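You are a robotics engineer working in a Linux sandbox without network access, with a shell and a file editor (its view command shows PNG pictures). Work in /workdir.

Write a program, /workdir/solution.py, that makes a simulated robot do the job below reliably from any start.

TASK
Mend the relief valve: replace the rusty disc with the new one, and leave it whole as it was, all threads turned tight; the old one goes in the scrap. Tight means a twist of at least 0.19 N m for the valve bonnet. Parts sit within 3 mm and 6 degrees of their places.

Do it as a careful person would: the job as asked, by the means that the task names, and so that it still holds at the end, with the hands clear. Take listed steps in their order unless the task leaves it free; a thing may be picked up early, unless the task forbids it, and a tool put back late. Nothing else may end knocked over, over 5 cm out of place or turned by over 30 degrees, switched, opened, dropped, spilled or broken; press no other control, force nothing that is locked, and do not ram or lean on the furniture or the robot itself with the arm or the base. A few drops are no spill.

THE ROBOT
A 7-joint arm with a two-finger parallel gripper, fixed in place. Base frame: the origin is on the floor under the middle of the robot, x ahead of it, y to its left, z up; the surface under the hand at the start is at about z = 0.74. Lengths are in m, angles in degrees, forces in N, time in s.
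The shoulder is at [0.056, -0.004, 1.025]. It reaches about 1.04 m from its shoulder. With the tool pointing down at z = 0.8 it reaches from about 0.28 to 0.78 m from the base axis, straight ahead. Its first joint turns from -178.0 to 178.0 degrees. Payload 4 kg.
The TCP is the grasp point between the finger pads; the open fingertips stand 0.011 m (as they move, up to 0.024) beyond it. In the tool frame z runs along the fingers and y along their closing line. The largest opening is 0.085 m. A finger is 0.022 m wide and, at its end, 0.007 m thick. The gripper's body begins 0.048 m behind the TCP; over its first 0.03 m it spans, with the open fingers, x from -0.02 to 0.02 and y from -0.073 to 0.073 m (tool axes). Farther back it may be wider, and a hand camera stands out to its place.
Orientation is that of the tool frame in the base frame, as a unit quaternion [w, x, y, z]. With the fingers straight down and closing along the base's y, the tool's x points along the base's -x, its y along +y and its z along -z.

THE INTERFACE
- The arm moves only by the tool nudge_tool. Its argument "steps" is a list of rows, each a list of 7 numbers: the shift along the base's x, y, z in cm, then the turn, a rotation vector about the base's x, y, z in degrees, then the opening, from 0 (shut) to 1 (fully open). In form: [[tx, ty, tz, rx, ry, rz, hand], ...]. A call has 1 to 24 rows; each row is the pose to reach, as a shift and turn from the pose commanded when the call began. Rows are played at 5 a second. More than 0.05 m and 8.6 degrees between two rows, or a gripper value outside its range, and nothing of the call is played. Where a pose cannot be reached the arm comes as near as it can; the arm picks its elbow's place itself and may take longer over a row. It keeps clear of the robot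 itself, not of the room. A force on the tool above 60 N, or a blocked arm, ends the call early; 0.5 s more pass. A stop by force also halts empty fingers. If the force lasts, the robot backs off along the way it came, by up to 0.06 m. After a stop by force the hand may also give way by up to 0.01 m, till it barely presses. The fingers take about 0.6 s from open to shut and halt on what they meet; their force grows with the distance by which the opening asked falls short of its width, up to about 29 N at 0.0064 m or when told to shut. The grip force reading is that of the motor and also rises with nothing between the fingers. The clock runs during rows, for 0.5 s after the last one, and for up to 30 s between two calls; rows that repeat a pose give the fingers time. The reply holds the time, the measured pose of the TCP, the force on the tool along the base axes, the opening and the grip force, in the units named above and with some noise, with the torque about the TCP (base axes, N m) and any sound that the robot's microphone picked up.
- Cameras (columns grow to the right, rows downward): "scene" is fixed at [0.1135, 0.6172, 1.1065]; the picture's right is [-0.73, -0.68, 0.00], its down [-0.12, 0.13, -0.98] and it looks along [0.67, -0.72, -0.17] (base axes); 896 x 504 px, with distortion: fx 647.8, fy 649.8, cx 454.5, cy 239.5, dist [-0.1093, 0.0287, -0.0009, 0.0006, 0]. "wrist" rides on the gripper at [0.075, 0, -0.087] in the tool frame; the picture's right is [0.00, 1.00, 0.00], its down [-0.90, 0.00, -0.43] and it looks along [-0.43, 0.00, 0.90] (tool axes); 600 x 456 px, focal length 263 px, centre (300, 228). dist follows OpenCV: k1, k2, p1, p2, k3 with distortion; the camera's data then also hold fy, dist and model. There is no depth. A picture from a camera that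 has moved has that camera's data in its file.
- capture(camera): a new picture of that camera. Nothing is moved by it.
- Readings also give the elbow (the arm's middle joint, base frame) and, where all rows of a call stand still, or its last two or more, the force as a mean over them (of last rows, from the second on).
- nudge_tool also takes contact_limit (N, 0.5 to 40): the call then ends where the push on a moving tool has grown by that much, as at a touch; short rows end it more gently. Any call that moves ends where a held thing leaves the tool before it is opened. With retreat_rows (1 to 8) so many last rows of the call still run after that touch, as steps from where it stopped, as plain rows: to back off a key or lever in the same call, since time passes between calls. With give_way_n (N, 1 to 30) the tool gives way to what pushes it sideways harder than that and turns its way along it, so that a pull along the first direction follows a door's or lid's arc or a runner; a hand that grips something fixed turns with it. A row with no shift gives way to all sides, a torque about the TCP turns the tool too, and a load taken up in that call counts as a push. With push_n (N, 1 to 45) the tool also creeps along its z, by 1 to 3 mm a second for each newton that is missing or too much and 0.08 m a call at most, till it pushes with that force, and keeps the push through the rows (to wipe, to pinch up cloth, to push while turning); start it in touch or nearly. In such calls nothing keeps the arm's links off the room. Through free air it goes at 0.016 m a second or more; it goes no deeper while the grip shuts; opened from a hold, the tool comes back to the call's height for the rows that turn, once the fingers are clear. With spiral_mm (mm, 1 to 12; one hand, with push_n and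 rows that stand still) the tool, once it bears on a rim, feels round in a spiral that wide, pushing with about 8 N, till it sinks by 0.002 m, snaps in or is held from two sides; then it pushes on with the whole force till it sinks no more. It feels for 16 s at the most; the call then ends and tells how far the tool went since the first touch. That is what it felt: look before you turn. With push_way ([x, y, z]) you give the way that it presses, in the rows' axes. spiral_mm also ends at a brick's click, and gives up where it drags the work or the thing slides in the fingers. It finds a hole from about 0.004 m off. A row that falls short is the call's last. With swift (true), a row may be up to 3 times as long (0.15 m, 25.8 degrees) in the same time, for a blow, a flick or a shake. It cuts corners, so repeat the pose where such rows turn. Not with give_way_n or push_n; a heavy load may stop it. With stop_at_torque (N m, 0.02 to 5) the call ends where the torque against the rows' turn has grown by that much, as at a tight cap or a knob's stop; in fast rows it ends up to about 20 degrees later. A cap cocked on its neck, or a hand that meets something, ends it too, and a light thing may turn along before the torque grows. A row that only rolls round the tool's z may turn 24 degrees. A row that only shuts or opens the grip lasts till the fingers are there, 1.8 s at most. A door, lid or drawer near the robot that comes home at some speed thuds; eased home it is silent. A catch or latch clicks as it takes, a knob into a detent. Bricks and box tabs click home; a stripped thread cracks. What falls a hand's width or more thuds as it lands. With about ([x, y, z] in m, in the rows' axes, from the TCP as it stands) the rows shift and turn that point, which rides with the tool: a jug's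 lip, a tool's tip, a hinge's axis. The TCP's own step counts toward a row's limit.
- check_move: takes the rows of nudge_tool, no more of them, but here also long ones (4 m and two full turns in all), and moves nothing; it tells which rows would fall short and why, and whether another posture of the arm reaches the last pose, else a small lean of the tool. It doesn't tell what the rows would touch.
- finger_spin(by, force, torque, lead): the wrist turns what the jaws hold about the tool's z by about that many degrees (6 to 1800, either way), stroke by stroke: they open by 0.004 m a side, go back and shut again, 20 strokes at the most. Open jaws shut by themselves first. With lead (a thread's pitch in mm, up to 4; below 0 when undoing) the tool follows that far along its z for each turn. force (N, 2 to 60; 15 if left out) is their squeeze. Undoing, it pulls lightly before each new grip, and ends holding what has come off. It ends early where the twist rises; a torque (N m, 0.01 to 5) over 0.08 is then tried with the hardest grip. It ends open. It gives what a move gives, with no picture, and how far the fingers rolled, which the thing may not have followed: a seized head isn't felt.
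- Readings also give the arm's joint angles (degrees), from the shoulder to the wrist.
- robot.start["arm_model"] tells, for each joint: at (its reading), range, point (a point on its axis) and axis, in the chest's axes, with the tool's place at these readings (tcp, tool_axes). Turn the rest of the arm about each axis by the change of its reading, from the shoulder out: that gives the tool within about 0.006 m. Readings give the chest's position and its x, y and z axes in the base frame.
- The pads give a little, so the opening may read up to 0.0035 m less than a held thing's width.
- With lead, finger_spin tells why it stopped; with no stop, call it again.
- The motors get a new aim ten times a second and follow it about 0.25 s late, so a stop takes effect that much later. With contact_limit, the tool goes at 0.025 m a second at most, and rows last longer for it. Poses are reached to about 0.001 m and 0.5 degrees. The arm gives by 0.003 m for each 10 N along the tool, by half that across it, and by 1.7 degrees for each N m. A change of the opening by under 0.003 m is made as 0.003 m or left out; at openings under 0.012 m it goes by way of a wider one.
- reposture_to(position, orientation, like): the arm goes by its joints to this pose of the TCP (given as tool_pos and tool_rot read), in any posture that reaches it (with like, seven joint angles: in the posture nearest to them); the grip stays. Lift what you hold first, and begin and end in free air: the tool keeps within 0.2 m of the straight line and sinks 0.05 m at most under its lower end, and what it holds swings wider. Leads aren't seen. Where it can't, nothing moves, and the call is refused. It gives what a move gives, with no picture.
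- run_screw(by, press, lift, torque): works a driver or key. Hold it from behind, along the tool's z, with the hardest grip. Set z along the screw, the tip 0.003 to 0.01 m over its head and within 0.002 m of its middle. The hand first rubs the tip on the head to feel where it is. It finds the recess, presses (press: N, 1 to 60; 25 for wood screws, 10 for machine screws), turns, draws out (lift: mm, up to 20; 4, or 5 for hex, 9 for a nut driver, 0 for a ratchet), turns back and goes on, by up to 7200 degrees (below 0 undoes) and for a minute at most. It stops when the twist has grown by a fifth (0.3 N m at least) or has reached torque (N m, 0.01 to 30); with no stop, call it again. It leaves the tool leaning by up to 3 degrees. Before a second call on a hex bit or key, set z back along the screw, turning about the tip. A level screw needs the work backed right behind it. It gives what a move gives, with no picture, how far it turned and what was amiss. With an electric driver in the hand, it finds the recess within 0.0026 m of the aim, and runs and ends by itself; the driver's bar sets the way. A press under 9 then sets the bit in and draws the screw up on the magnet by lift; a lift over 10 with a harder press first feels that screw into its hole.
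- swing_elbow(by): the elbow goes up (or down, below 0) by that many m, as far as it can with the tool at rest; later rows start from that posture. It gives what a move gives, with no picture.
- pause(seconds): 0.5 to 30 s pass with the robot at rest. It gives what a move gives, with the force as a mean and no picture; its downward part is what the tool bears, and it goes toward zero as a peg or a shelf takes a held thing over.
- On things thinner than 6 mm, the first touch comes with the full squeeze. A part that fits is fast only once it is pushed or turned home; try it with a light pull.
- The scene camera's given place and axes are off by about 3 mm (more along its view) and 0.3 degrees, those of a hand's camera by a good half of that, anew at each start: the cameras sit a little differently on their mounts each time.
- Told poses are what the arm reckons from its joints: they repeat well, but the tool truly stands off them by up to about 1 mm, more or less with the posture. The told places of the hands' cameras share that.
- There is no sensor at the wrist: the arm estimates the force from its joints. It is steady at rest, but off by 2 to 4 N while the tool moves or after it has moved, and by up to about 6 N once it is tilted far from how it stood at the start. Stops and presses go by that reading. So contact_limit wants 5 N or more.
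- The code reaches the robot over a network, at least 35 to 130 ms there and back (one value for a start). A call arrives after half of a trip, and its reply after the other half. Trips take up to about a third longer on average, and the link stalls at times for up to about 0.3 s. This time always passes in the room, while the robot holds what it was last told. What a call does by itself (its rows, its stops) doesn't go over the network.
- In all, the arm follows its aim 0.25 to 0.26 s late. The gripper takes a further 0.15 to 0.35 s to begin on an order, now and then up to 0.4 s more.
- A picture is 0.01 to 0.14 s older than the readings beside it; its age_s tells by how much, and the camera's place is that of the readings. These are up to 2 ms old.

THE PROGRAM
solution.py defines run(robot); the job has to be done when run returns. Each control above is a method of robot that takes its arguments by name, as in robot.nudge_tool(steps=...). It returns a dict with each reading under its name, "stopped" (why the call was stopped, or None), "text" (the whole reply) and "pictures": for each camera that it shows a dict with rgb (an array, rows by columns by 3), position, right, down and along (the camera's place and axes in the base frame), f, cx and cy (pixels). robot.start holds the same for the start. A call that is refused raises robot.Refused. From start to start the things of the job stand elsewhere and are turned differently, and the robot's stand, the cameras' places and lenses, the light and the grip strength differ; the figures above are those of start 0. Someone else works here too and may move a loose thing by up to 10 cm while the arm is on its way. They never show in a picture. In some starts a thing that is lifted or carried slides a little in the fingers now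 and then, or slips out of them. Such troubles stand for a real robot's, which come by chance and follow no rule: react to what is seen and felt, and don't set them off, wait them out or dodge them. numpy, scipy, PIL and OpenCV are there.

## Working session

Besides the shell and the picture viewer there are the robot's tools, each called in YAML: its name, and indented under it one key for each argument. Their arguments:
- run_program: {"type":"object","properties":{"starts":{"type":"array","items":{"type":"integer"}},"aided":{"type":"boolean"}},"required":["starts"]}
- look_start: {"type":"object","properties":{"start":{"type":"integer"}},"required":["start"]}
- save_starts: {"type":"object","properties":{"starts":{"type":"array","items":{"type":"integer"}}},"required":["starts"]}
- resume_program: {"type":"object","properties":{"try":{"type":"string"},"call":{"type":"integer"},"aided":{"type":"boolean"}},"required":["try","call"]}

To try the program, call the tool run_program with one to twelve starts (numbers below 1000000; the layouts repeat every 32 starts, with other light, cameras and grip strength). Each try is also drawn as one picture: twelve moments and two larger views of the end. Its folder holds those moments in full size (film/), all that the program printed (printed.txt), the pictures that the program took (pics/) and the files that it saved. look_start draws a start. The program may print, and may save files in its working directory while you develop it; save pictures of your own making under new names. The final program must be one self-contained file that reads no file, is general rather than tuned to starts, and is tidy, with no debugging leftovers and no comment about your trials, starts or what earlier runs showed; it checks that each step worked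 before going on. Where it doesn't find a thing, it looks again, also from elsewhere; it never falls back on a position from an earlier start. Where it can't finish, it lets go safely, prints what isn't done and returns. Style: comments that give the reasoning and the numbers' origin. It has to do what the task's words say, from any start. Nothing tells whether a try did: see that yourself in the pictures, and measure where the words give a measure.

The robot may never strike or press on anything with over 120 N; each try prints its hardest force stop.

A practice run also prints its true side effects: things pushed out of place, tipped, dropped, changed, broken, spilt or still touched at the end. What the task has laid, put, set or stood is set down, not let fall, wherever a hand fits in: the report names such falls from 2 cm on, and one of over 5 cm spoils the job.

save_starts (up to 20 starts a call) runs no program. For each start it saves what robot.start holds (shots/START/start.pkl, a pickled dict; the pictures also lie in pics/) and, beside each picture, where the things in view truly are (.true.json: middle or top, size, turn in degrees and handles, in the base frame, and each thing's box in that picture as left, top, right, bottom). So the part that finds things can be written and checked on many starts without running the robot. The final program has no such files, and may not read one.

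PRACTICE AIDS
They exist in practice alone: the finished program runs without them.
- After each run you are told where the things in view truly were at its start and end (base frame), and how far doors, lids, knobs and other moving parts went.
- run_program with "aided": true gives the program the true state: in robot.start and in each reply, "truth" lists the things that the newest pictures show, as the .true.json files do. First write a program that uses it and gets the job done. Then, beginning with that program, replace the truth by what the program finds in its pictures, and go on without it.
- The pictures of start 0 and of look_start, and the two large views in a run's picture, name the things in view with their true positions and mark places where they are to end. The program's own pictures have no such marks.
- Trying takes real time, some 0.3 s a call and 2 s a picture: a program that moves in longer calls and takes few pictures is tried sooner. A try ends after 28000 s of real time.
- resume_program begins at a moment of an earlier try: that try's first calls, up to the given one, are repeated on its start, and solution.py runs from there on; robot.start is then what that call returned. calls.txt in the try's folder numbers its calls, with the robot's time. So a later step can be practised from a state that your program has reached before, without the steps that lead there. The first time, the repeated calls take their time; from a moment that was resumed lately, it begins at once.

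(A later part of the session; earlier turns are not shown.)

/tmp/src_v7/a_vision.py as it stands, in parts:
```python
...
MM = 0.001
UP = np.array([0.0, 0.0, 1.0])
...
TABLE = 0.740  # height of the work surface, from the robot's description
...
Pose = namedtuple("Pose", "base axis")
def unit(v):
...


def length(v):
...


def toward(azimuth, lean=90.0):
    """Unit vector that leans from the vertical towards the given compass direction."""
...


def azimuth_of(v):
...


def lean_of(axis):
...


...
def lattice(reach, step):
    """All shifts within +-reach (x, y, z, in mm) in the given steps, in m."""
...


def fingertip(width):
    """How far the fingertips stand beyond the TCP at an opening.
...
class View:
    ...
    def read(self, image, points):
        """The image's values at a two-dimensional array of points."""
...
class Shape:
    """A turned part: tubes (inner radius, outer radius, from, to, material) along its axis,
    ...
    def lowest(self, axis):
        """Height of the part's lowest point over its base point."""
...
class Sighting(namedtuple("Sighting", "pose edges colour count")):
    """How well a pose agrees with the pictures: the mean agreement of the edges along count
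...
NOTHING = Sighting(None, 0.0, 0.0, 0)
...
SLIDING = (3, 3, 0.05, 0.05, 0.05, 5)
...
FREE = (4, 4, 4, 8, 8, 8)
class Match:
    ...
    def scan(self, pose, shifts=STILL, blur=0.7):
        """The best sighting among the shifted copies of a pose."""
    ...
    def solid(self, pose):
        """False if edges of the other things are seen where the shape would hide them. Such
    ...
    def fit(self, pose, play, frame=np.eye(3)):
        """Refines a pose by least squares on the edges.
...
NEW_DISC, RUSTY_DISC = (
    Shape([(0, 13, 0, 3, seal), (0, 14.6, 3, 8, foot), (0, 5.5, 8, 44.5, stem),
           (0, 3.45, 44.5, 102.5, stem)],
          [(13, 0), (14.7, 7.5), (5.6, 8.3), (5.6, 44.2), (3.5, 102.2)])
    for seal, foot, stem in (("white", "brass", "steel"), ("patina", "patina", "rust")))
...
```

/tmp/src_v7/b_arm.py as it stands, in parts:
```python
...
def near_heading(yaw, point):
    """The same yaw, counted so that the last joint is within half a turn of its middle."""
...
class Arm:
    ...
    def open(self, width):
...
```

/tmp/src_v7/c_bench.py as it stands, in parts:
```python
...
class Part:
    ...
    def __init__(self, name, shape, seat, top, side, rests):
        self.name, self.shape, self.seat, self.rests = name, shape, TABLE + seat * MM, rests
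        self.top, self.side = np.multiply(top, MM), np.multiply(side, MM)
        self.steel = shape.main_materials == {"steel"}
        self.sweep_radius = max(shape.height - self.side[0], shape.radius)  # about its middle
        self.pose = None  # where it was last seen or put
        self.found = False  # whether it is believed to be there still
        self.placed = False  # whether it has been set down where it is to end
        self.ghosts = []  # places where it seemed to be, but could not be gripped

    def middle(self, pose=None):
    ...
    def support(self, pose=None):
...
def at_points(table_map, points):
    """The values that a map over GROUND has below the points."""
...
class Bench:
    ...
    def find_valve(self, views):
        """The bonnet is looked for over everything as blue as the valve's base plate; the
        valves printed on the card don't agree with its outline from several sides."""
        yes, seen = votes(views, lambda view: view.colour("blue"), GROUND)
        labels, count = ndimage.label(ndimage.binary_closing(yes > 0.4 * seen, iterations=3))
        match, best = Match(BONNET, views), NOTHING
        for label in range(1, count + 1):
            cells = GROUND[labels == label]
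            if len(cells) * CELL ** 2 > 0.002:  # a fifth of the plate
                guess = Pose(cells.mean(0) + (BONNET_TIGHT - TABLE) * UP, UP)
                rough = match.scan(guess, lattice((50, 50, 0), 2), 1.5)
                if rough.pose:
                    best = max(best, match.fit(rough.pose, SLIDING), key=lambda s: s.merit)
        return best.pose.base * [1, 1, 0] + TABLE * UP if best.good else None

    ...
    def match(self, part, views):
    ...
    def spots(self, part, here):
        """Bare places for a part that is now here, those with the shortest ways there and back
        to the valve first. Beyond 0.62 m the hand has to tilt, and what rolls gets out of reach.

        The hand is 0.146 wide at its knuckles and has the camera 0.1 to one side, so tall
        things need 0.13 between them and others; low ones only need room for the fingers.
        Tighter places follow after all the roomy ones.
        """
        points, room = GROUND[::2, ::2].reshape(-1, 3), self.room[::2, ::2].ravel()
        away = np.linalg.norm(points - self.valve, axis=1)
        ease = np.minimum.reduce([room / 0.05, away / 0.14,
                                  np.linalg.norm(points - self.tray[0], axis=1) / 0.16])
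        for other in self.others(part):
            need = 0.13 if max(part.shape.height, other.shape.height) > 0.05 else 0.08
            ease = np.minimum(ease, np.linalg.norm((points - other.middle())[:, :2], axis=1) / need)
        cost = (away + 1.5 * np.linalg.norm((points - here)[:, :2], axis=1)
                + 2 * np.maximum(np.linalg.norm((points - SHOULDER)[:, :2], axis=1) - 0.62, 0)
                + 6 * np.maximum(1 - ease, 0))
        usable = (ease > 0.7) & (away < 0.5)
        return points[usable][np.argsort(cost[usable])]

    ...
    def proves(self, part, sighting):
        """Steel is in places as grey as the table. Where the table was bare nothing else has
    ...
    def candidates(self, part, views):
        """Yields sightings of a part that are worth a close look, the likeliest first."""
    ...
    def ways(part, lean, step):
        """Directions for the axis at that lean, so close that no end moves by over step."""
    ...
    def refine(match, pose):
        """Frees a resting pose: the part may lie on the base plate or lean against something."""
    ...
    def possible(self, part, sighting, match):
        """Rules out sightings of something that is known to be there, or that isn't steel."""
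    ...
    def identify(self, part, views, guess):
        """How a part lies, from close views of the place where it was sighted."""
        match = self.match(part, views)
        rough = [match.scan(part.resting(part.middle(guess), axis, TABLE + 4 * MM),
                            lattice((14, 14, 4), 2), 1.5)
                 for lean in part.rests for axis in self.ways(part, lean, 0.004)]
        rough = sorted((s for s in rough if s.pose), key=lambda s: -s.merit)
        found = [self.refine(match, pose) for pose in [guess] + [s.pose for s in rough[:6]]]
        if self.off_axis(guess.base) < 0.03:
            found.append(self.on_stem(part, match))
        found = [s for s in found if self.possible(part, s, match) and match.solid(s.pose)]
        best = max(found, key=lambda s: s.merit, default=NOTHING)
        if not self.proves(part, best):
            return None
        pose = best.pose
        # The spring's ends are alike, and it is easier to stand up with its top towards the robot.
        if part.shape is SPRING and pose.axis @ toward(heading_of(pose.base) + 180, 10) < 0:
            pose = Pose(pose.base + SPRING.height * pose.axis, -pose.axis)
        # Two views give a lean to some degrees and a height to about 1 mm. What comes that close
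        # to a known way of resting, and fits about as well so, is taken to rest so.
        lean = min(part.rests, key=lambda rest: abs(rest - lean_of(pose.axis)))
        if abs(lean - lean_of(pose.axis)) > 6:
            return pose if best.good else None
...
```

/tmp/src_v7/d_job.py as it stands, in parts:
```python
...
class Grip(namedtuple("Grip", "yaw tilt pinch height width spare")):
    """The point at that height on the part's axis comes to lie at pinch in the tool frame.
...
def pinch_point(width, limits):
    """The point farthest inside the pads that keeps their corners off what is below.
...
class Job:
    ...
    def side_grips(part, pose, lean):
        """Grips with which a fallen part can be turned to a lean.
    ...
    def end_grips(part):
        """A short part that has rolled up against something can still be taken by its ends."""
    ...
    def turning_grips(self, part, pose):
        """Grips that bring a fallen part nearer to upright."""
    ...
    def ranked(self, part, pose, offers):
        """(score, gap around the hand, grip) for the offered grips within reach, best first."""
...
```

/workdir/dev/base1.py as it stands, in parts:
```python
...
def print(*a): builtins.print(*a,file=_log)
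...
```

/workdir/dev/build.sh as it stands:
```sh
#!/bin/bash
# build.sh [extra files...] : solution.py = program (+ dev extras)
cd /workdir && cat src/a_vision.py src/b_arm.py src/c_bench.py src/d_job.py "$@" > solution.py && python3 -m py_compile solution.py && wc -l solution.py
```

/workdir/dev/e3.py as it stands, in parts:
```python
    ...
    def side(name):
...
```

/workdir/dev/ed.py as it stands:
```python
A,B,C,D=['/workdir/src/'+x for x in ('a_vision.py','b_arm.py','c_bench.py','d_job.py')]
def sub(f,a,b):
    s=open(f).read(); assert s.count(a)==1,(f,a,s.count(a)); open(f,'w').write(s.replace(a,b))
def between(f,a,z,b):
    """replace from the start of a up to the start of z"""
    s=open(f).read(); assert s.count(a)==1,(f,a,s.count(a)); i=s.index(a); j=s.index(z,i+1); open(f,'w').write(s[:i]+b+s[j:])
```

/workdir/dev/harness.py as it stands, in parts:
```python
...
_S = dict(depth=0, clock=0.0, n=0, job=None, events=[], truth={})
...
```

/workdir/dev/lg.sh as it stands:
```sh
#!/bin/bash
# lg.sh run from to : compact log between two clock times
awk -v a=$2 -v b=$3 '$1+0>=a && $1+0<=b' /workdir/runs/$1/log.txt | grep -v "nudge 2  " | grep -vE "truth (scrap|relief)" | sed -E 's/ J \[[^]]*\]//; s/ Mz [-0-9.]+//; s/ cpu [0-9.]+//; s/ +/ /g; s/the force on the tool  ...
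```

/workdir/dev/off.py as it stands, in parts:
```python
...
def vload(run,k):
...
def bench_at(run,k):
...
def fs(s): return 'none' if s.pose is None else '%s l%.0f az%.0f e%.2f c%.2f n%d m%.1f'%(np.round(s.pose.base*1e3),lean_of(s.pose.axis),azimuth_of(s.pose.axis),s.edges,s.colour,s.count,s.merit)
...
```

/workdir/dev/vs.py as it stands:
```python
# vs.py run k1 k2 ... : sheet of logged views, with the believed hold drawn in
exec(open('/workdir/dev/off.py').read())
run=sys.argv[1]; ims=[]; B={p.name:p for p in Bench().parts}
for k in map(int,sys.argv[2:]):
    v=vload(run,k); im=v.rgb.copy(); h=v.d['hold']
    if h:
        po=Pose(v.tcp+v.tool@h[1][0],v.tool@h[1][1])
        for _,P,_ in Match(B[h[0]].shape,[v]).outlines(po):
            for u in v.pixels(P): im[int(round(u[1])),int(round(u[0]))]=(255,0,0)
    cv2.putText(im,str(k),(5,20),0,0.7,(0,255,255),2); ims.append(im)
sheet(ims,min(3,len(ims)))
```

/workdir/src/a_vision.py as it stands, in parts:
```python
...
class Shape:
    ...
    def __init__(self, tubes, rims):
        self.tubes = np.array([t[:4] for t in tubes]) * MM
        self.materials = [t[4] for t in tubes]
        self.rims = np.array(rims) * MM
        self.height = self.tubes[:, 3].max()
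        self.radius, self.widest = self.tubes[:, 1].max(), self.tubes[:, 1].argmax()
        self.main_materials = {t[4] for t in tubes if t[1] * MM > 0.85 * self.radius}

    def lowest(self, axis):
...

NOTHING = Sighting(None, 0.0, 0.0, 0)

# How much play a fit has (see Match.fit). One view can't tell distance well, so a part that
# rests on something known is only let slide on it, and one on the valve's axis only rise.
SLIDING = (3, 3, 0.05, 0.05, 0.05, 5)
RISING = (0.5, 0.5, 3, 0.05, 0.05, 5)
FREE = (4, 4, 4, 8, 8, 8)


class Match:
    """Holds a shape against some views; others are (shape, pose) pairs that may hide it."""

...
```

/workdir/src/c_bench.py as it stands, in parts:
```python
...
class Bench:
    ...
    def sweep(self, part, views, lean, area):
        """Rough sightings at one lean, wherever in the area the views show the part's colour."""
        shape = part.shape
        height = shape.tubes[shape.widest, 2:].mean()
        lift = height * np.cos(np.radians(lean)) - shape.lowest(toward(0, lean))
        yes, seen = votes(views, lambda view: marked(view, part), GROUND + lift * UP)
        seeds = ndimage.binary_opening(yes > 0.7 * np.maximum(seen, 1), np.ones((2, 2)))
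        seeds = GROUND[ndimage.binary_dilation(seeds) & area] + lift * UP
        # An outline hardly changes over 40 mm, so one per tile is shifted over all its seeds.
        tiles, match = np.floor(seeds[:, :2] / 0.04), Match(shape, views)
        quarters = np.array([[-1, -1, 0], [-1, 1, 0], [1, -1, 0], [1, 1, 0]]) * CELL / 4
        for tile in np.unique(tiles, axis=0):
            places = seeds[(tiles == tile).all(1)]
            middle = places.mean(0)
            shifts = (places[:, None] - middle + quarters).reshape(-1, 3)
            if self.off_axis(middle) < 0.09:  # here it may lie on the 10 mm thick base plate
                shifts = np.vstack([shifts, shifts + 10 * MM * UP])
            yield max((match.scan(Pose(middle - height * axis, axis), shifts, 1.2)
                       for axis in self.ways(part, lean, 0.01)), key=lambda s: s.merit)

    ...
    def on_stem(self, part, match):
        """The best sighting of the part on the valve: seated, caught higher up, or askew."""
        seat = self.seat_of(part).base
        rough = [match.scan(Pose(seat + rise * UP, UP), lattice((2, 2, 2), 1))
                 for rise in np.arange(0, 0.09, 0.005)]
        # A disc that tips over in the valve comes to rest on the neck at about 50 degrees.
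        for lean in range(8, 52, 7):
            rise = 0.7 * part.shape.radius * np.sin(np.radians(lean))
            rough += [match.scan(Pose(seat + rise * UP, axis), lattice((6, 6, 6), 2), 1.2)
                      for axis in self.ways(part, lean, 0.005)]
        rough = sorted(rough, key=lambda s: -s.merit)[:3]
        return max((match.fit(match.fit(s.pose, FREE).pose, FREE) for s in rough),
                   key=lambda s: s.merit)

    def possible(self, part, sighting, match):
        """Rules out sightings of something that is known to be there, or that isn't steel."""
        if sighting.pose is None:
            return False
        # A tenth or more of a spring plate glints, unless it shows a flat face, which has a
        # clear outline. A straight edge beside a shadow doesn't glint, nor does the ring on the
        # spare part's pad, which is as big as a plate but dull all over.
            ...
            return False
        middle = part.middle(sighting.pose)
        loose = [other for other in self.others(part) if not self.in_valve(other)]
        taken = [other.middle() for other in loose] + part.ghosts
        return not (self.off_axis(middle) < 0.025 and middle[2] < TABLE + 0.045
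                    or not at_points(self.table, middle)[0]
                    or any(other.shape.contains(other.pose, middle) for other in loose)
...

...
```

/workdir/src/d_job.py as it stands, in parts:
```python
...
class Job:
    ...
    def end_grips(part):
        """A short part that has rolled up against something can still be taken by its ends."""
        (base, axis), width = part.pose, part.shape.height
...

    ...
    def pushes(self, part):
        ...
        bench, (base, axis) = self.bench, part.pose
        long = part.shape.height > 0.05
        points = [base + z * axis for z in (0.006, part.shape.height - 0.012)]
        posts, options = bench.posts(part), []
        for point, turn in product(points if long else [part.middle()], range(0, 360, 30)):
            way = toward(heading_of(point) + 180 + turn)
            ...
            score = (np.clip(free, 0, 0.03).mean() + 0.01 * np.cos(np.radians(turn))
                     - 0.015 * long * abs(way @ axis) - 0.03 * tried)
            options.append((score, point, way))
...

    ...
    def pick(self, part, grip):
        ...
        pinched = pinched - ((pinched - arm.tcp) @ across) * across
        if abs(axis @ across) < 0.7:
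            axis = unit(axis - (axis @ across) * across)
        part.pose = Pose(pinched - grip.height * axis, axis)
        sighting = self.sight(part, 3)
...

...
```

View /tmp/a.png

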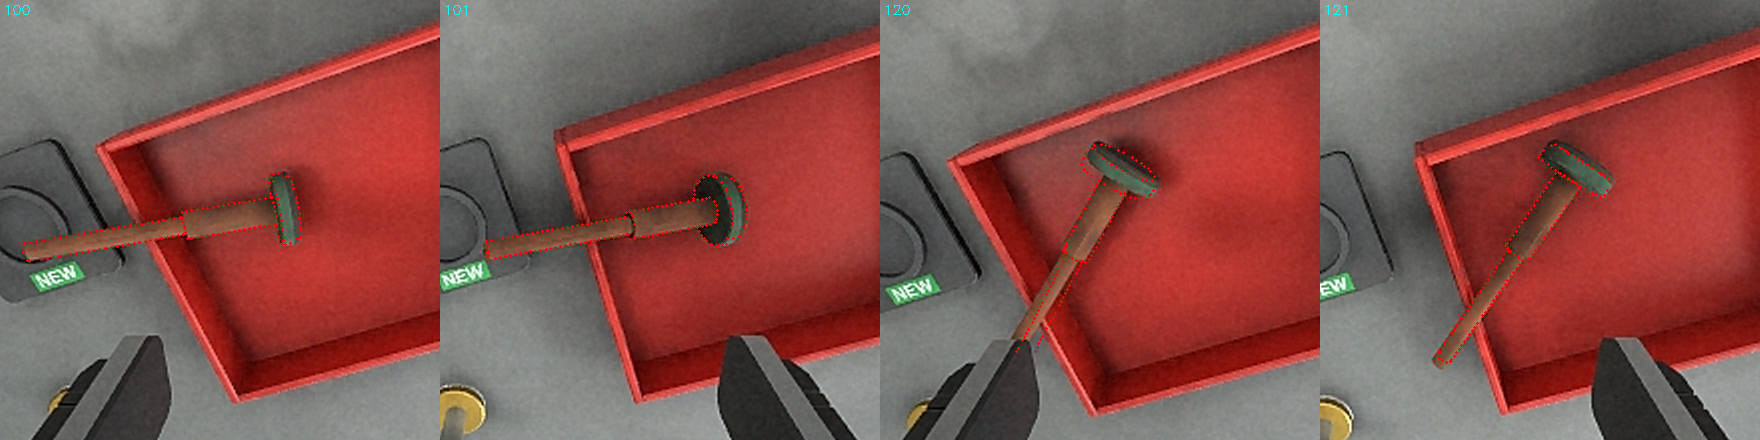

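```bash
cd /workdir && python3 - <<'E'
exec(open('/workdir/dev/ed.py').read())
sub(A,'''        self.main_materials = {''','''        self.belly = self.tubes[self.widest, 2:].mean()  # height of the widest tube's middle
        self.main_materials = {''')
sub(C,'''        shape = part.shape
        height = shape.tubes[shape.widest, 2:].mean()
        lift = height * np.cos(np.radians(lean)) - shape.lowest(toward(0, lean))
''','''        shape = part.shape
        lift = shape.belly * np.cos(np.radians(lean)) - shape.lowest(toward(0, lean))
''')
sub(C,'''Pose(middle - height * axis, axis), shifts, 1.2)''','''Pose(middle - shape.belly * axis, axis), shifts, 1.2)''')
sub(A,'''        self.radius, self.widest = self.tubes[:, 1].max(), self.tubes[:, 1].argmax()
        self.belly = self.tubes[self.widest, 2:].mean()  # height of the widest tube's middle
''','''        self.radius = self.tubes[:, 1].max()
        self.belly = self.tubes[self.tubes[:, 1].argmax(), 2:].mean()  # where it is that wide
''')
sub(C,'''        middle = part.middle(sighting.pose)
        loose =''','''        middle, (base, axis) = part.middle(sighting.pose), sighting.pose
        loose =''')
sub(C,'''or not at_points(self.table, middle)[0]''','''or not at_points(self.table, base + part.shape.belly * axis)[0]''')
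sub(C,'''        rough = sorted(rough, key=lambda s: -s.merit)[:3]
        return max((match.fit(match.fit(s.pose, FREE).pose, FREE) for s in rough),
                   key=lambda s: s.merit)
''','''        return self.best_freed(match, rough)

    def propped(self, part, match, pose):
        """The best sighting at the directions around a pose's. A long part that is propped up
        on something agrees with a lying outline in one of two views."""
        axes = [toward(azimuth_of(pose.axis) + turn, lean_of(pose.axis) + lean)
                for turn, lean in product(range(-12, 13, 3), range(-30, 31, 6))]
        return self.best_freed(match, [
            match.scan(Pose(part.middle(pose) - part.side[0] * axis, axis),
                       lattice((6, 6, 12), 2), 1.5) for axis in axes])

    @staticmethod
    def best_freed(match, rough):
        return best([match.fit(match.fit(s.pose, FREE).pose, FREE) for s in by_merit(rough)[:3]])
''')
sub(A,'''NOTHING = Sighting(None, 0.0, 0.0, 0)
''','''NOTHING = Sighting(None, 0.0, 0.0, 0)


def by_merit(sightings):
    return sorted((s for s in sightings if s.pose), key=lambda s: -s.merit)


def best(sightings):
    return (by_merit(sightings) or [NOTHING])[0]

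''')
E
grep -n "s.merit\|best\b" src/*.py; grep -n "widest" src/*.py dev/*.py
```

```text
src/a_vision.py:249:        row, best = np.arange(len(points)), np.argmax(crest * np.sqrt(inner) * nearness, axis=1)
src/a_vision.py:250:        a, b, c = (slope[row, best + k] for k in range(3))
src/a_vision.py:251:        offset = steps[best + 1] + 0.25 * np.clip((a - c) / np.minimum(a - 2 * b + c, -1e-9), -1, 1)
src/a_vision.py:252:        weight = crest[row, best] * b ** 2 / (b ** 2 + self.faint ** 2)
src/a_vision.py:405:    return sorted((s for s in sightings if s.pose), key=lambda s: -s.merit)
src/a_vision.py:408:def best(sightings):
src/a_vision.py:451:        """The best sighting among the shifted copies of a pose."""
src/a_vision.py:464:        best = np.argmax(edges * colour)
src/a_vision.py:465:        return Sighting(Pose(pose.base + shifts[best], pose.axis),
src/a_vision.py:466:                        edges[best] / count, colour[best] / spots, count)
src/c_bench.py:134:        match, best = Match(BONNET, views), NOTHING
src/c_bench.py:141:                    best = max(best, match.fit(rough.pose, SLIDING), key=lambda s: s.merit)
src/c_bench.py:142:        return best.pose.base * [1, 1, 0] + TABLE * UP if best.good else None
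src/c_bench.py:150:        best = (0.3 * TRAY_SIZE.prod() / CELL ** 2, None)
src/c_bench.py:155:            if cover.max() > best[0]:
src/c_bench.py:157:                best = (cover.max(), (middle + (TRAY_FLOOR - TABLE) * UP, yaw))
src/c_bench.py:158:        return best[1]
src/c_bench.py:276:            sightings = sorted(sightings, key=lambda s: -s.merit)
src/c_bench.py:341:                       for axis in self.ways(part, lean, 0.01)), key=lambda s: s.merit)
src/c_bench.py:356:        """The best sighting of the part on the valve: seated, caught higher up, or askew."""
src/c_bench.py:368:        """The best sighting at the directions around a pose's. A long part that is propped up
src/c_bench.py:378:        return best([match.fit(match.fit(s.pose, FREE).pose, FREE) for s in by_merit(rough)[:3]])
src/c_bench.py:405:        rough = sorted((s for s in rough if s.pose), key=lambda s: -s.merit)
src/c_bench.py:410:        best = max(found, key=lambda s: s.merit, default=NOTHING)
src/c_bench.py:411:        if not self.proves(part, best):
src/c_bench.py:413:        pose = best.pose
src/c_bench.py:421:            return pose if best.good else None
src/c_bench.py:428:        if self.proves(part, resting) and resting.edges > best.edges - (0.08 if lean else 0.2):
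src/c_bench.py:430:        return pose if best.good else None
src/d_job.py:42:    best = np.argmax(inside - 0.3 * np.abs(aside))
src/d_job.py:43:    if inside[best] < 2.2 * MM:
src/d_job.py:44:        best = np.argmax(inside)
src/d_job.py:45:    if inside[best] < 2.2 * MM:
src/d_job.py:47:    return np.array([aside[best], 0, fingertip(width) - depth[best]]), inside[best]
src/d_job.py:134:        """The best sighting of the part on its support, up to reach mm from where it should be.
src/d_job.py:291:        """The leans worth turning a part to, best first: upright, then on its side."""
src/d_job.py:304:        """(score, gap around the hand, grip) for the offered grips within reach, best first."""
src/d_job.py:323:        """The best of the offered grips that the arm can carry out from where it is."""
src/d_job.py:342:        """(point, direction) for pushing a part, best first: on to free table, towards the
src/d_job.py:471:        best = max((match.fit(s.pose, (3, 0.3, 3, 0.1, 4, 0.1), arm.tool)
src/d_job.py:472:                    for s in sorted(rough, key=lambda s: -s.merit)[:5]), key=lambda s: s.merit)
src/d_job.py:473:        if best.good:
src/d_job.py:474:            pose = Pose((best.pose.base - arm.tcp) @ arm.tool, best.pose.axis @ arm.tool)
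src/d_job.py:477:        self.doubt = 0.0 if best.good else part.shape.height / 2
src/d_job.py:665:        """Takes the valve apart and builds it up again, which is twelve transfers at best."""
src/d_job.py:705:        # This close look, in the posture that the arm works in, gives the valve's axis best.
src/c_bench.py:72:    """1 where a view has a colour of the part's widest pieces and no bare table."""
```

```bash
cd /workdir && python3 - <<'E'
exec(open('/workdir/dev/ed.py').read())
sub(A,'def best(sightings):','def likeliest(sightings):')
sub(C,'''        return best([match.fit(match.fit(s.pose, FREE).pose, FREE) for s in by_merit(rough)[:3]])''',
'''        return likeliest(match.fit(match.fit(s.pose, FREE).pose, FREE) for s in by_merit(rough)[:3])''')
sub(C,'''                if rough.pose:
                    best = max(best, match.fit(rough.pose, SLIDING), key=lambda s: s.merit)
''','''                best = likeliest([best, match.fit(rough.pose, SLIDING)])
''')
sub(C,'''            sightings = sorted(sightings, key=lambda s: -s.merit)
            return islice((s for s in sightings if self.possible(part, s, match)), count)
''','''            return islice((s for s in by_merit(sightings) if self.possible(part, s, match)), count)
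''')
sub(C,'''            yield max((match.scan(Pose(middle - shape.belly * axis, axis), shifts, 1.2)
                       for axis in self.ways(part, lean, 0.01)), key=lambda s: s.merit)
''','''            yield likeliest(match.scan(Pose(middle - shape.belly * axis, axis), shifts, 1.2)
                            for axis in self.ways(part, lean, 0.01))
''')
sub(C,'''        rough = sorted((s for s in rough if s.pose), key=lambda s: -s.merit)
        found = [self.refine(match, pose) for pose in [guess] + [s.pose for s in rough[:6]]]
''','''        rough = [guess] + [s.pose for s in by_merit(rough)[:6]]
        found = [self.refine(match, pose) for pose in rough]
''')
sub(C,'''        found = [s for s in found if self.possible(part, s, match) and match.solid(s.pose)]
        best = max(found, key=lambda s: s.merit, default=NOTHING)
        if not self.proves(part, best):
            return None
''','''        best = likeliest(s for s in found if self.possible(part, s, match) and match.solid(s.pose))
        if not self.proves(part, best):
            return None
        if part.long and lean_of(best.pose.axis) > 60:
            best = likeliest([best, self.propped(part, match, best.pose)])
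''')
sub(C,'''        self.steel = shape.main_materials == {"steel"}
''','''        self.steel, self.long = shape.main_materials == {"steel"}, shape.height > 0.05
''')
sub(C,'''            need = 0.13 if max(part.shape.height, other.shape.height) > 0.05 else 0.08''','''            need = 0.13 if part.long or other.long else 0.08''')
sub(D,'''        best = max((match.fit(s.pose, (3, 0.3, 3, 0.1, 4, 0.1), arm.tool)
                    for s in sorted(rough, key=lambda s: -s.merit)[:5]), key=lambda s: s.merit)
''','''        best = likeliest(match.fit(s.pose, (3, 0.3, 3, 0.1, 4, 0.1), arm.tool)
                         for s in by_merit(rough)[:5])
''')
sub(D,'''        long = part.shape.height > 0.05
''','')
sub(D,'''product(points if long else [part.middle()]''','''product(points if part.long else [part.middle()]''')
sub(D,'''0.015 * long * abs(way @ axis)''','''0.015 * part.long * abs(way @ axis)''')
between(D,'''        """A short part that has rolled up against something''','''    @staticmethod
    def better_leans''','''        """A part that has rolled up against something can still be taken by its ends, and a
        disc by the faces of its 8 mm thick foot, with the fingertips 1 mm short of its stem."""
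        (base, axis), disc = part.pose, part.shape in (NEW_DISC, RUSTY_DISC)
        if (disc or not part.long) and abs(lean_of(axis) - part.rests[1]) < 5:
            width, room = 8 * MM if disc else part.shape.height, base[2] - part.support() - 1.2 * MM
            for turn, tilt in product((90, -90), range(-30, 46, 15)):
                pinch = ((fingertip(width) + part.side[1] / 2 + MM) * UP if disc
                         else pinch_point(width, [(tilt, room), (0, room)])[0])
                yaw = near_heading(azimuth_of(axis) + turn, base)
                yield -abs(tilt) * 0.04 * MM, Grip(yaw, tilt, pinch, width / 2, width, 0.016)

''')
sub(D,'''        if abs(axis @ across) < 0.7:
            axis = unit(axis - (axis @ across) * across)
''','''        endwise = (axis @ across) * across
        axis = unit(endwise if length(endwise) > 0.7 else axis - endwise)
''')
E
cat > /tmp/t39.py <<'E'
exec(open('/workdir/dev/off.py').read())
run='022_start50'
vs=[vload(run,k) for k in (58,59)]; b=bench_at(run,58); p=b.new
s=next(b.candidates(p,vs)); print(fs(s))
p.pose=b.identify(p,[vload(run,k) for k in (84,85)],s.pose); print(p.pose)
j=Job.__new__(Job); j.bench=b; j.pushed=[]; j.misses=[]
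for sc,gap,g in j.ranked(p,p.pose,[*j.turning_grips(p,p.pose),*j.end_grips(p),*j.side_grips(p,p.pose,lean_of(p.pose.axis))])[:6]: print('%.4f %.4f'%(sc,gap),g)
run='022_start57'
for k in (100,120):
    vs=[vload(run,k) for k in (k,k+1)]; b=bench_at(run,k); p=b.rusty
    po=b.identify(p,vs,Pose(np.array([0.704,-0.2419,0.773]),toward(74,104)) if k==100 else Pose(np.array([0.7304,-0.2443,0.7636]),toward(125,92))); print(po,lean_of(po.axis)); p.pose=po; j.bench=b
    for sc,gap,g in j.ranked(p,p.pose,[*j.turning_grips(p,p.pose),*j.end_grips(p),*j.side_grips(p,p.pose,lean_of(p.pose.axis))])[:2]: print('%.4f %.4f'%(sc,gap),g)
E
python3 /tmp/t39.py; cat /tmp/t13.py
```

```text
[869.  45. 757.] l99 az84 e0.45 c0.73 n161 m2.3
Pose(base=array([0.87, 0.05, 0.76]), axis=array([ 0.13,  0.98, -0.11]))
Pose(base=array([ 0.7 , -0.24,  0.76]), axis=array([0.23, 0.94, 0.26])) 74.93014413794332
0.0205 0.0050 Grip(yaw=76.37798709775993, tilt=-12, pinch=array([0.  , 0.  , 0.01]), height=np.float64(0.03), width=np.float64(0.011), spare=0.022)
0.0201 0.0046 Grip(yaw=76.37798709775993, tilt=-15, pinch=array([0.  , 0.  , 0.01]), height=np.float64(0.03), width=np.float64(0.011), spare=0.022)
Pose(base=array([ 0.73, -0.24,  0.76]), axis=array([-0.6 ,  0.78,  0.19])) 78.97551078310562
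0.0211 0.0058 Grip(yaw=-52.58195466244949, tilt=24, pinch=array([0.  , 0.  , 0.01]), height=np.float64(0.03), width=np.float64(0.011), spare=0.012)
0.0209 0.0078 Grip(yaw=127.41804533755051, tilt=-15, pinch=array([0.  , 0.  , 0.01]), height=np.float64(0.03), width=np.float64(0.011), spare=0.012)
exec(open('/workdir/dev/off.py').read())
TNM={'spring':'valve spring','upper spring plate':'spring plate','lower spring plate':'spring plate','bonnet':'valve bonnet'}
for run in sys.argv[2:]:
    txt=open('runs/%s/log.txt'%run).read(); n=0
    for m in re.finditer(r'< identify (.*?) \[v(\d+), v(\d+)\] P\(\[([^\]]*)\] lean ([\d.]+) az ([-\d]+)\) = (.*) cpu',txt):
        name,k1,k2=m.group(1),int(m.group(2)),int(m.group(3)); g=np.array(list(map(float,m.group(4).split())))
        if k1<10: continue
        n+=1
        if n>int(sys.argv[1]): break
        b=bench_at(run,k1); vs=[vload(run,k) for k in (k1,k2)]; p=[p for p in b.parts if p.name==name][0]
        t0=time.process_time(); po=b.identify(p,vs,Pose(g,toward(float(m.group(6)),float(m.group(5))))); dt=time.process_time()-t0
        T=[t for v in vs for t in v.truth if t['name']==TNM.get(name,name)]
        T=[t for t in T if not any(length(o.pose.base+o.shape.height/2*o.pose.axis-t['centre'])<0.006 for o in b.others(p))]
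        c=(po.base+p.shape.height/2*po.axis) if po else g
        t=min(T,key=lambda t:length(c-t['centre'])) if T else None
        print(run,name[:12],k1,'was',m.group(7)[:4],'now', po and 'lean %.0f'%lean_of(po.axis), t and 'err %.1f tilt %s'%(1e3*length(c-t['centre']),t['tilt']),'%.1fs'%dt,flush=True)
```

```bash
cd /workdir && cat >> dev/off.py <<'E'

Shape.__deepcopy__=lambda s,memo: s
E
python3 /tmp/t39.py | head -8; (OMP_NUM_THREADS=1 python3 /tmp/t13.py 12 022_start56 022_start59 022_start49 022_start60 > /tmp/o1.txt &  OMP_NUM_THREADS=1 python3 /tmp/t13.py 12 022_start61 022_start62 021_start49 021_start48 > /tmp/o2.txt; wait); cat /tmp/o1.txt /tmp/o2.txt | grep -v "was None now None"
```

```text
[869.  45. 757.] l99 az84 e0.45 c0.73 n161 m2.3
Pose(base=array([0.87, 0.05, 0.76]), axis=array([ 0.13,  0.98, -0.11]))
0.0025 0.0011 Grip(yaw=-7.806962347627351, tilt=45, pinch=array([0.  , 0.  , 0.03]), height=0.004, width=0.008, spare=0.016)
-0.0010 -0.0023 Grip(yaw=-7.806962347627351, tilt=30, pinch=array([0.  , 0.  , 0.03]), height=0.004, width=0.008, spare=0.016)
Pose(base=array([ 0.7 , -0.24,  0.76]), axis=array([0.23, 0.94, 0.26])) 74.93014413794332
0.0205 0.0050 Grip(yaw=76.37798709775993, tilt=-12, pinch=array([0.  , 0.  , 0.01]), height=np.float64(0.03), width=np.float64(0.011), spare=0.022)
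0.0201 0.0046 Grip(yaw=76.37798709775993, tilt=-15, pinch=array([0.  , 0.  , 0.01]), height=np.float64(0.03), width=np.float64(0.011), spare=0.022)
Pose(base=array([ 0.73, -0.24,  0.76]), axis=array([-0.6 ,  0.78,  0.19])) 78.97551078310562
022_start56 upper spring 21 was P([  now lean 180 err 1.4 tilt 0 1.4s
022_start56 upper spring 30 was P([  now lean 90 err 1.2 tilt 90 1.3s
022_start56 new disc 71 was P([0 now lean 79 err 1.9 tilt 80 5.8s
022_start56 new disc 79 was P([0 now lean 108 err 15.3 tilt 97 5.5s
022_start56 new disc 88 was P([0 now lean 97 err 1.4 tilt 97 6.0s
022_start56 spindle guid 107 was P([0 now lean 0 err 0.8 tilt 0 3.6s
022_start56 bonnet 111 was P([0 now lean 0 err 1.1 tilt 0 5.9s
022_start56 lower spring 124 was P([0 now lean 0 err 1.1 tilt 0 1.1s
022_start56 lower spring 131 was P([0 now lean 180 err 1.4 tilt 180 1.2s
022_start56 lower spring 140 was P([0 now lean 90 err 1.1 tilt 90 1.1s
022_start59 upper spring 21 was P([0 now lean 180 err 0.5 tilt 0 1.3s
022_start59 upper spring 30 was P([0 now lean 90 err 0.3 tilt 90 1.1s
022_start59 upper spring 39 was P([0 now lean 90 err 0.4 tilt 90 1.3s
022_start59 spindle guid 65 was P([0 now lean 142 None 3.5s
022_start59 spindle guid 75 was P([0 now lean 0 err 0.4 tilt 0 3.1s
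022_start59 new disc 90 was P([0 now lean 0 None 4.0s
022_start59 spindle guid 109 was P([0 now lean 0 err 0.6 tilt 0 3.3s
022_start59 spring 128 was P([0 now lean 90 None 1.1s
022_start49 bonnet 83 was P([0 now lean 0 err 1.1 tilt 0 6.3s
022_start49 bonnet 90 was P([0 now lean 0 err 0.8 tilt 0 6.4s
022_start49 bonnet 97 was P([0 now lean 0 err 0.5 tilt 0 6.1s
022_start49 bonnet 104 was P([0 now lean 0 err 1.1 tilt 0 6.2s
022_start60 bonnet 15 was P([0 now lean 0 err 0.8 tilt 0 6.3s
022_start60 spring 29 was P([0 now lean 90 err 1.5 tilt 90 1.5s
022_start60 spring 50 was P([  now lean 0 None 1.1s
022_start60 lower spring 57 was P([0 now lean 0 None 1.6s
022_start60 spindle guid 71 was P([0 now lean 0 None 3.5s
022_start61 bonnet 15 was P([0 now lean 0 err 1.3 tilt 0 6.4s
022_start61 spindle guid 40 was P([0 now lean 0 None 2.9s
022_start61 lower spring 73 was P([  now lean 0 None 1.2s
022_start61 lower spring 80 was P([0 now lean 0 None 1.4s
022_start61 spring 93 was P([0 now lean 90 None 1.3s
022_start61 spring 101 was P([0 now lean 0 None 1.3s
022_start62 spring 26 was P([0 now lean 0 err 0.8 tilt 0 1.7s
022_start62 spring 33 was P([0 now lean 0 err 0.5 tilt 0 1.7s
022_start62 lower spring 47 was P([0 now lean 0 err 0.5 tilt 0 1.4s
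022_start62 lower spring 80 was P([  now lean 180 None 1.2s
022_start62 lower spring 89 was P([  now lean 90 err 0.4 tilt 90 1.1s
022_start62 lower spring 96 was P([  now lean 90 err 5.3 tilt 90 1.1s
022_start62 lower spring 110 was P([  now lean 180 err 0.8 tilt 180 1.0s
022_start62 lower spring 119 was P([  now lean 90 err 0.4 tilt 90 1.0s
022_start62 lower spring 132 was P([  now lean 0 err 0.8 tilt 0 1.0s
021_start49 spindle guid 39 was P([0 now lean 148 err 1.4 tilt 146 3.2s
021_start49 spindle guid 48 was P([0 now lean 90 err 1.3 tilt 90 3.3s
021_start49 rusty disc 59 was P([0 now lean 0 None 7.2s
021_start49 spindle guid 69 was P([0 now lean 142 None 2.7s
021_start49 spindle guid 73 was None now lean 142 None 2.9s
021_start49 spindle guid 81 was None now lean 142 None 3.4s
021_start49 spindle guid 89 was None now lean 142 None 2.6s
021_start49 spindle guid 93 was P([0 now lean 180 None 3.2s
021_start48 bonnet 14 was P([0 now lean 0 err 0.6 tilt 0 12.2s
021_start48 upper spring 28 was P([0 now lean 0 err 0.4 tilt 180 1.2s
021_start48 spring 36 was P([0 now lean 0 err 0.6 tilt 0 1.2s
021_start48 spindle guid 50 was P([0 now lean 0 err 1.1 tilt 0 3.3s
021_start48 spindle guid 71 was P([0 now lean 0 err 0.4 tilt 0 3.5s
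```

```bash
cd /workdir && dev/lg.sh 022_start56 520 660 200 | grep -E "truth new|identify|fit|view|!!|pick" | head -30; python3 dev/vs.py 022_start56 79 80
```

```text
 524.5 !! Upset travel DROP new disc
 533.4 truth new disc [0.735, 0.256, 0.75] 97
 533.4 view 77 [0.5643 0.1447 1.0011] w 0.0852
 536.1 view 78 [0.5083 0.2732 1.0006] w 0.0852
 544.6 view 79 [0.7279 0.1884 0.9328] w 0.0852
 548.9 view 80 [0.6945 0.282 0.9356] w 0.0852
 548.9 fit [v79, v80] S(P([0.7009 0.2156 0.7554] lean 96.5 az 47) e0.39 c0.80 n242 m2.4) moved [ 0.5 -0.1 -0. ]
 548.9 < identify new disc [v79, v80] P([0.7031 0.2143 0.7554] lean 96.5 az 55) = P([0.7009 0.2156 0.7554] lean 96.5 az 47)
 548.9 > pick new disc G(yaw 47 tilt 18 pinch [-2. 0. 15.9] spare 22)
 559.2 view 81 [0.7191 0.2344 0.8104] w 0.0324
 559.2 fit [v81] S(P([0.7009 0.2149 0.7554] lean 96.5 az 47) e0.38 c0.89 n206 m2.2) moved [ 0. -0.1 -0. ]
 563.3 view 82 [0.7194 0.2343 0.7708] w 0.0324
 563.3 fit [v82] S(P([0.7009 0.2149 0.7554] lean 96.5 az 47) e0.35 c0.85 n274 m2.2) moved [ 0. -0.1 0. ]
 566.9 truth new disc [0.737, 0.254, 0.75] 97
 566.9 view 83 [0.7195 0.2344 0.7674] w 0.0108
 566.9 fit [v83] S(P([0.7014 0.2154 0.7554] lean 96.5 az 46) e0.50 c0.75 n157 m2.8) moved [-0.1 -0.1 0. ]
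 570.4 truth new disc [0.737, 0.254, 0.779] 97
 570.4 view 84 [0.7192 0.2346 0.7973] w 0.0108
 570.4 fit [v84] S(P([0.7016 0.2149 0.7853] lean 96.5 az 47) e0.52 c0.85 n182 m3.6) moved [ 0.6 -0.7 0. ]
 577.0 truth new disc [0.558, 0.378, 0.789] 97
 577.0 view 85 [0.5721 0.3569 0.8074] w 0.0108
 577.0 fit [v85] S(P([0.5876 0.3355 0.7956] lean 96.9 az 125) e0.52 c0.71 n158 m2.9) moved [ 0.3 0.1 -0. ]
 592.3 truth new disc [0.543, 0.37, 0.75] 97
 592.3 view 86 [0.5543 0.2627 1.0011] w 0.0852
 595.0 view 87 [0.4734 0.3773 1.0005] w 0.0852
 602.0 view 88 [0.5765 0.307 0.8619] w 0.0852
 606.1 view 89 [0.5179 0.3888 0.8617] w 0.0852
 606.1 fit [v88, v89] S(P([0.5628 0.3217 0.7554] lean 96.5 az 113) e0.43 c0.88 n306 m3.6) moved [-0.1 -0. 0. ]
 606.1 < identify new disc [v88, v89] P([0.5613 0.3214 0.7554] lean 96.5 az 117) = P([0.5628 0.3217 0.7554] lean 96.5 az 113)
 606.1 > pick new disc G(yaw 113 tilt -39 pinch [ 3. 0. 16.9] spare 22)
```

View /tmp/a.png

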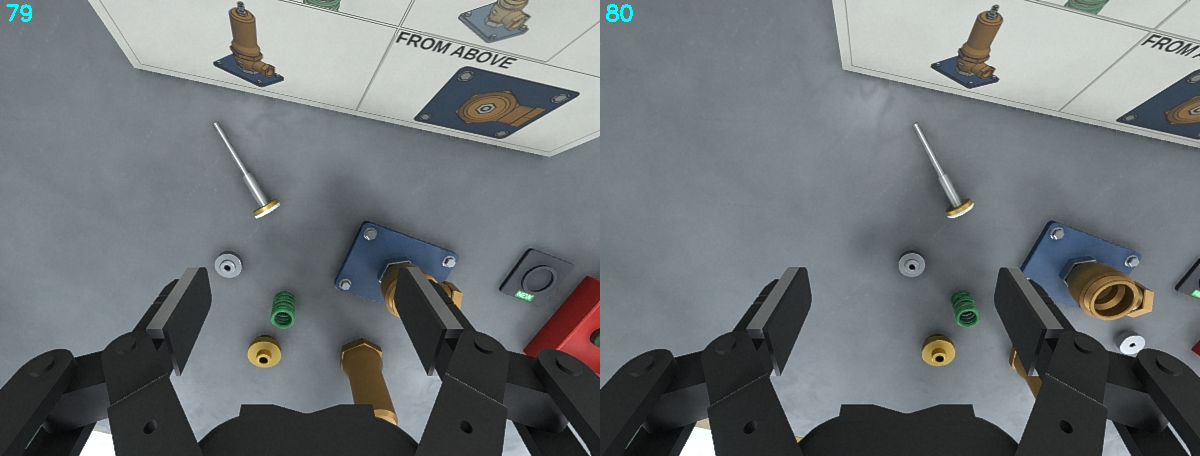

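```bash
cd /workdir && python3 - <<'E'
exec(open('/workdir/dev/ed.py').read())
between(C,'''    def propped(self, part, match, pose):''','''    @staticmethod
    def best_freed''','''    def propped(self, part, match, lying):
        """A long part that is propped up on something can pass for lying in one of two views.
        Its true direction is near by, and agrees at least one and a half times as well."""
        middle, axis = part.middle(lying.pose), lying.pose.axis
        axes = [toward(azimuth_of(axis) + turn, lean_of(axis) + lean)
                for turn, lean in product(range(-12, 13, 3), range(-30, 31, 6))]
        seen = self.best_freed(match, [match.scan(Pose(middle - part.side[0] * axis, axis),
                                                  lattice((6, 6, 12), 2), 1.5) for axis in axes])
        better = seen.merit > 1.5 * lying.merit and part.support(seen.pose) > TABLE - 2 * MM
        return seen if better else lying

''')
sub(C,'''            best = likeliest([best, self.propped(part, match, best.pose)])
''','''            best = self.propped(part, match, best)
''')
E
python3 /tmp/t39.py | grep Pose; cat > /tmp/t40.py <<'E'
exec(open('/workdir/dev/off.py').read())
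from multiprocessing import Pool
TNM={'bonnet':'valve bonnet'}
def one(a):
    run,name,k1,k2,g,lean,az,old=a
    b=bench_at(run,k1); vs=[vload(run,k) for k in (k1,k2)]; p=[p for p in b.parts if p.name==name][0]
    po=b.identify(p,vs,Pose(g,toward(az,lean)))
    T=[t for k in range(k1-2,k2+4) for t in (vload(run,k).truth or []) if t['name']==TNM.get(name,name)]
    c=po and po.base+p.shape.height/2*po.axis
    t=min(T,key=lambda t:length(c-t['centre'])) if T and po else None
    return '%s %s %d was %s now %s %s'%(run,name,k1,old,po and '%.1f'%lean_of(po.axis),t and 'err %.1f tilt %s'%(1e3*length(c-t['centre']),t['tilt']))
A=[]
for pat in sys.argv[1:]:
  for r in sorted(glob.glob('/workdir/runs/'+pat)):
    run=r.split('/')[-1]; txt=open(r+'/log.txt').read()
    for m in re.finditer(r'< identify (\w+ disc|bonnet) \[v(\d+), v(\d+)\] P\(\[([^\]]*)\] lean ([\d.]+) az ([-\d]+)\) = P.*lean ([\d.]+).* cpu',txt):
        if float(m[7])>60: A.append((run,m[1],int(m[2]),int(m[3]),np.array(list(map(float,m[4].split()))),float(m[5]),float(m[6]),m[7]))
with Pool(2) as P: print('\n'.join(P.map(one,A,1)))
E
time OMP_NUM_THREADS=1 python3 /tmp/t40.py '019_*' '02*_*'
```

```text
Pose(base=array([0.87, 0.05, 0.76]), axis=array([ 0.13,  0.98, -0.11]))
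Pose(base=array([ 0.7 , -0.24,  0.76]), axis=array([0.23, 0.94, 0.26])) 74.93014413794332
Pose(base=array([ 0.73, -0.24,  0.76]), axis=array([-0.6 ,  0.78,  0.19])) 78.97551078310562
019_start22 bonnet 15 was 94.5 now 94.5 err 0.5 tilt 95
019_start35 rusty disc 52 was 96.5 now 96.5 err 0.7 tilt 97
019_start35 rusty disc 66 was 96.5 now 96.5 err 1.1 tilt 97
019_start35 rusty disc 74 was 96.5 now 96.5 err 0.9 tilt 97
019_start35 rusty disc 82 was 96.5 now 96.5 err 0.6 tilt 97
019_start39 new disc 47 was 96.5 now 96.5 None
019_start39 new disc 56 was 96.5 now 96.5 None
019_start41 new disc 52 was 96.5 now 96.5 err 0.6 tilt 97
019_start41 new disc 59 was 96.5 now 96.5 err 0.6 tilt 97
019_start41 new disc 69 was 96.5 now 96.5 err 0.7 tilt 97
019_start41 bonnet 126 was 94.5 now 94.5 err 0.3 tilt 95
019_start41 bonnet 135 was 94.5 now 94.5 err 0.4 tilt 95
020_start44 bonnet 15 was 94.5 now 94.5 err 0.8 tilt 95
020_start44 bonnet 24 was 94.5 now 94.5 err 1.0 tilt 95
020_start46 rusty disc 54 was 96.5 now 96.5 err 1.0 tilt 97
020_start46 rusty disc 58 was 96.5 now 96.5 err 2.4 tilt 97
020_start46 rusty disc 67 was 96.5 now 96.5 err 0.4 tilt 97
020_start48 new disc 102 was 96.5 now 96.5 err 0.8 tilt 97
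020_start48 new disc 110 was 96.5 now 96.5 None
020_start48 new disc 116 was 94.6 now 94.6 None
020_start48 new disc 179 was 96.5 now 96.5 None
020_start48 new disc 242 was 96.5 now 96.5 None
020_start48 new disc 248 was 96.6 now 96.7 None
020_start48 new disc 586 was 96.5 now 96.5 None
020_start48 new disc 591 was 96.5 now 96.5 None
020_start51 rusty disc 45 was 96.5 now 96.5 None
020_start51 rusty disc 60 was 96.5 now 96.5 err 0.4 tilt 97
020_start51 rusty disc 68 was 96.5 now 96.5 None
020_start51 bonnet 140 was 94.5 now 94.5 err 0.3 tilt 95
020_start55 rusty disc 56 was 96.5 now 77.5 err 1.1 tilt 77
020_start55 rusty disc 66 was 96.5 now 96.5 err 0.6 tilt 97
020_start55 bonnet 122 was 94.5 now 94.5 err 1.1 tilt 95
020_start58 rusty disc 78 was 96.5 now 96.5 err 0.8 tilt 97
020_start58 rusty disc 86 was 96.5 now 96.5 err 0.4 tilt 97
020_start58 rusty disc 95 was 96.5 now 96.5 err 0.7 tilt 97
020_start58 rusty disc 103 was 96.5 now 96.5 err 0.7 tilt 97
020_start58 rusty disc 110 was 96.5 now 96.5 err 0.7 tilt 97
020_start58 rusty disc 118 was 96.5 now 96.5 err 0.9 tilt 97
020_start58 rusty disc 127 was 96.5 now 96.5 err 0.7 tilt 97
021_start52 new disc 66 was 96.5 now 96.5 err 1.2 tilt 97
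021_start52 new disc 75 was 96.5 now 96.5 err 1.0 tilt 97
021_start53 new disc 66 was 96.5 now 96.5 err 0.9 tilt 97
021_start53 new disc 75 was 96.5 now 96.5 err 1.1 tilt 97
022_start56 new disc 71 was 87.6 now 86.0 err 7.2 tilt 81
022_start56 new disc 79 was 96.5 now 96.5 err 1.8 tilt 97
022_start56 new disc 88 was 96.5 now 96.5 err 1.4 tilt 97
022_start57 rusty disc 100 was 96.5 now 74.9 err 1.3 tilt 75
022_start57 rusty disc 107 was 96.5 now 75.4 err 1.3 tilt 75
022_start57 rusty disc 114 was 96.5 now 75.8 err 1.3 tilt 75
022_start57 rusty disc 120 was 96.5 now 79.0 err 0.8 tilt 78
022_start57 rusty disc 128 was 96.5 now 78.0 err 0.9 tilt 78
022_start57 rusty disc 136 was 96.5 now 78.6 err 0.9 tilt 78
022_start57 rusty disc 140 was 96.5 now 96.5 err 1.1 tilt 97
real	3m3.848s
user	5m54.432s
sys	0m5.276s
```

```bash
cd /workdir && python3 - <<'E'
exec(open('/workdir/dev/ed.py').read())
sub(C,'''Its true direction is near by, and agrees at least one and a half times as well."""''','''Its true direction is near by and agrees better; a tenth more may be chance."""''')
sub(C,'''seen.merit > 1.5 * lying.merit''','''seen.merit > 1.15 * lying.merit''')
E
OMP_NUM_THREADS=1 python3 /tmp/t40.py '019_*' '02*_*' | awk '$6!=$8 || $10>2'
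cat >> dev/drops.py <<'E'
_ends = Job.end_grips
def _ends2(part):
    first = ENDS and 'disc' in part.name and part.name not in _S.setdefault('ended', set())
    for bonus, grip in _ends(part):
        if first: _S['ended'].add(part.name)
        yield bonus + 0.03 * first, grip
Job.end_grips = staticmethod(_ends2)
E
cat > /tmp/cfg.py <<'E'
SEED, MAXDROPS, RATE, RAKE, PATIENCE, ENDS = 4, 6, {'': 0.18, 'bonnet': 0.2, 'new disc': 0.2, 'rusty disc': 0.2}, False, 2200, True
E
dev/build.sh dev/harness.py dev/drops.py /tmp/cfg.py; awk 'length>100' src/*.py; grep -n "" runs/022_start50/calls.txt | awk '$0 ~ /39[0-9]\./' | head
```

```text
019_start22 bonnet 15 was 94.5 now 94.5 err 0.5 tilt 95
019_start41 bonnet 126 was 94.5 now 94.5 err 0.3 tilt 95
019_start41 bonnet 135 was 94.5 now 94.5 err 0.4 tilt 95
020_start44 bonnet 15 was 94.5 now 94.5 err 0.8 tilt 95
020_start44 bonnet 24 was 94.5 now 94.5 err 1.0 tilt 95
020_start46 rusty disc 58 was 96.5 now 96.5 err 2.4 tilt 97
020_start48 new disc 248 was 96.6 now 96.7 None
020_start51 bonnet 140 was 94.5 now 94.5 err 0.3 tilt 95
020_start55 rusty disc 56 was 96.5 now 77.5 err 1.1 tilt 77
020_start55 bonnet 122 was 94.5 now 94.5 err 1.1 tilt 95
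022_start56 new disc 71 was 87.6 now 79.3 err 1.9 tilt 81
022_start57 rusty disc 100 was 96.5 now 74.9 err 1.3 tilt 75
022_start57 rusty disc 107 was 96.5 now 75.4 err 1.3 tilt 75
022_start57 rusty disc 114 was 96.5 now 75.8 err 1.3 tilt 75
022_start57 rusty disc 120 was 96.5 now 79.0 err 0.8 tilt 78
022_start57 rusty disc 128 was 96.5 now 78.0 err 0.9 tilt 78
022_start57 rusty disc 136 was 96.5 now 78.6 err 0.9 tilt 78
2155 solution.py
307:307 392.0 s pause
308:308 392.9 s nudge_tool
309:309 394.3 s nudge_tool
310:310 395.8 s nudge_tool
311:311 396.9 s pause
312:312 397.0 s capture
313:313 398.7 s nudge_tool
314:314 399.9 s pause
```

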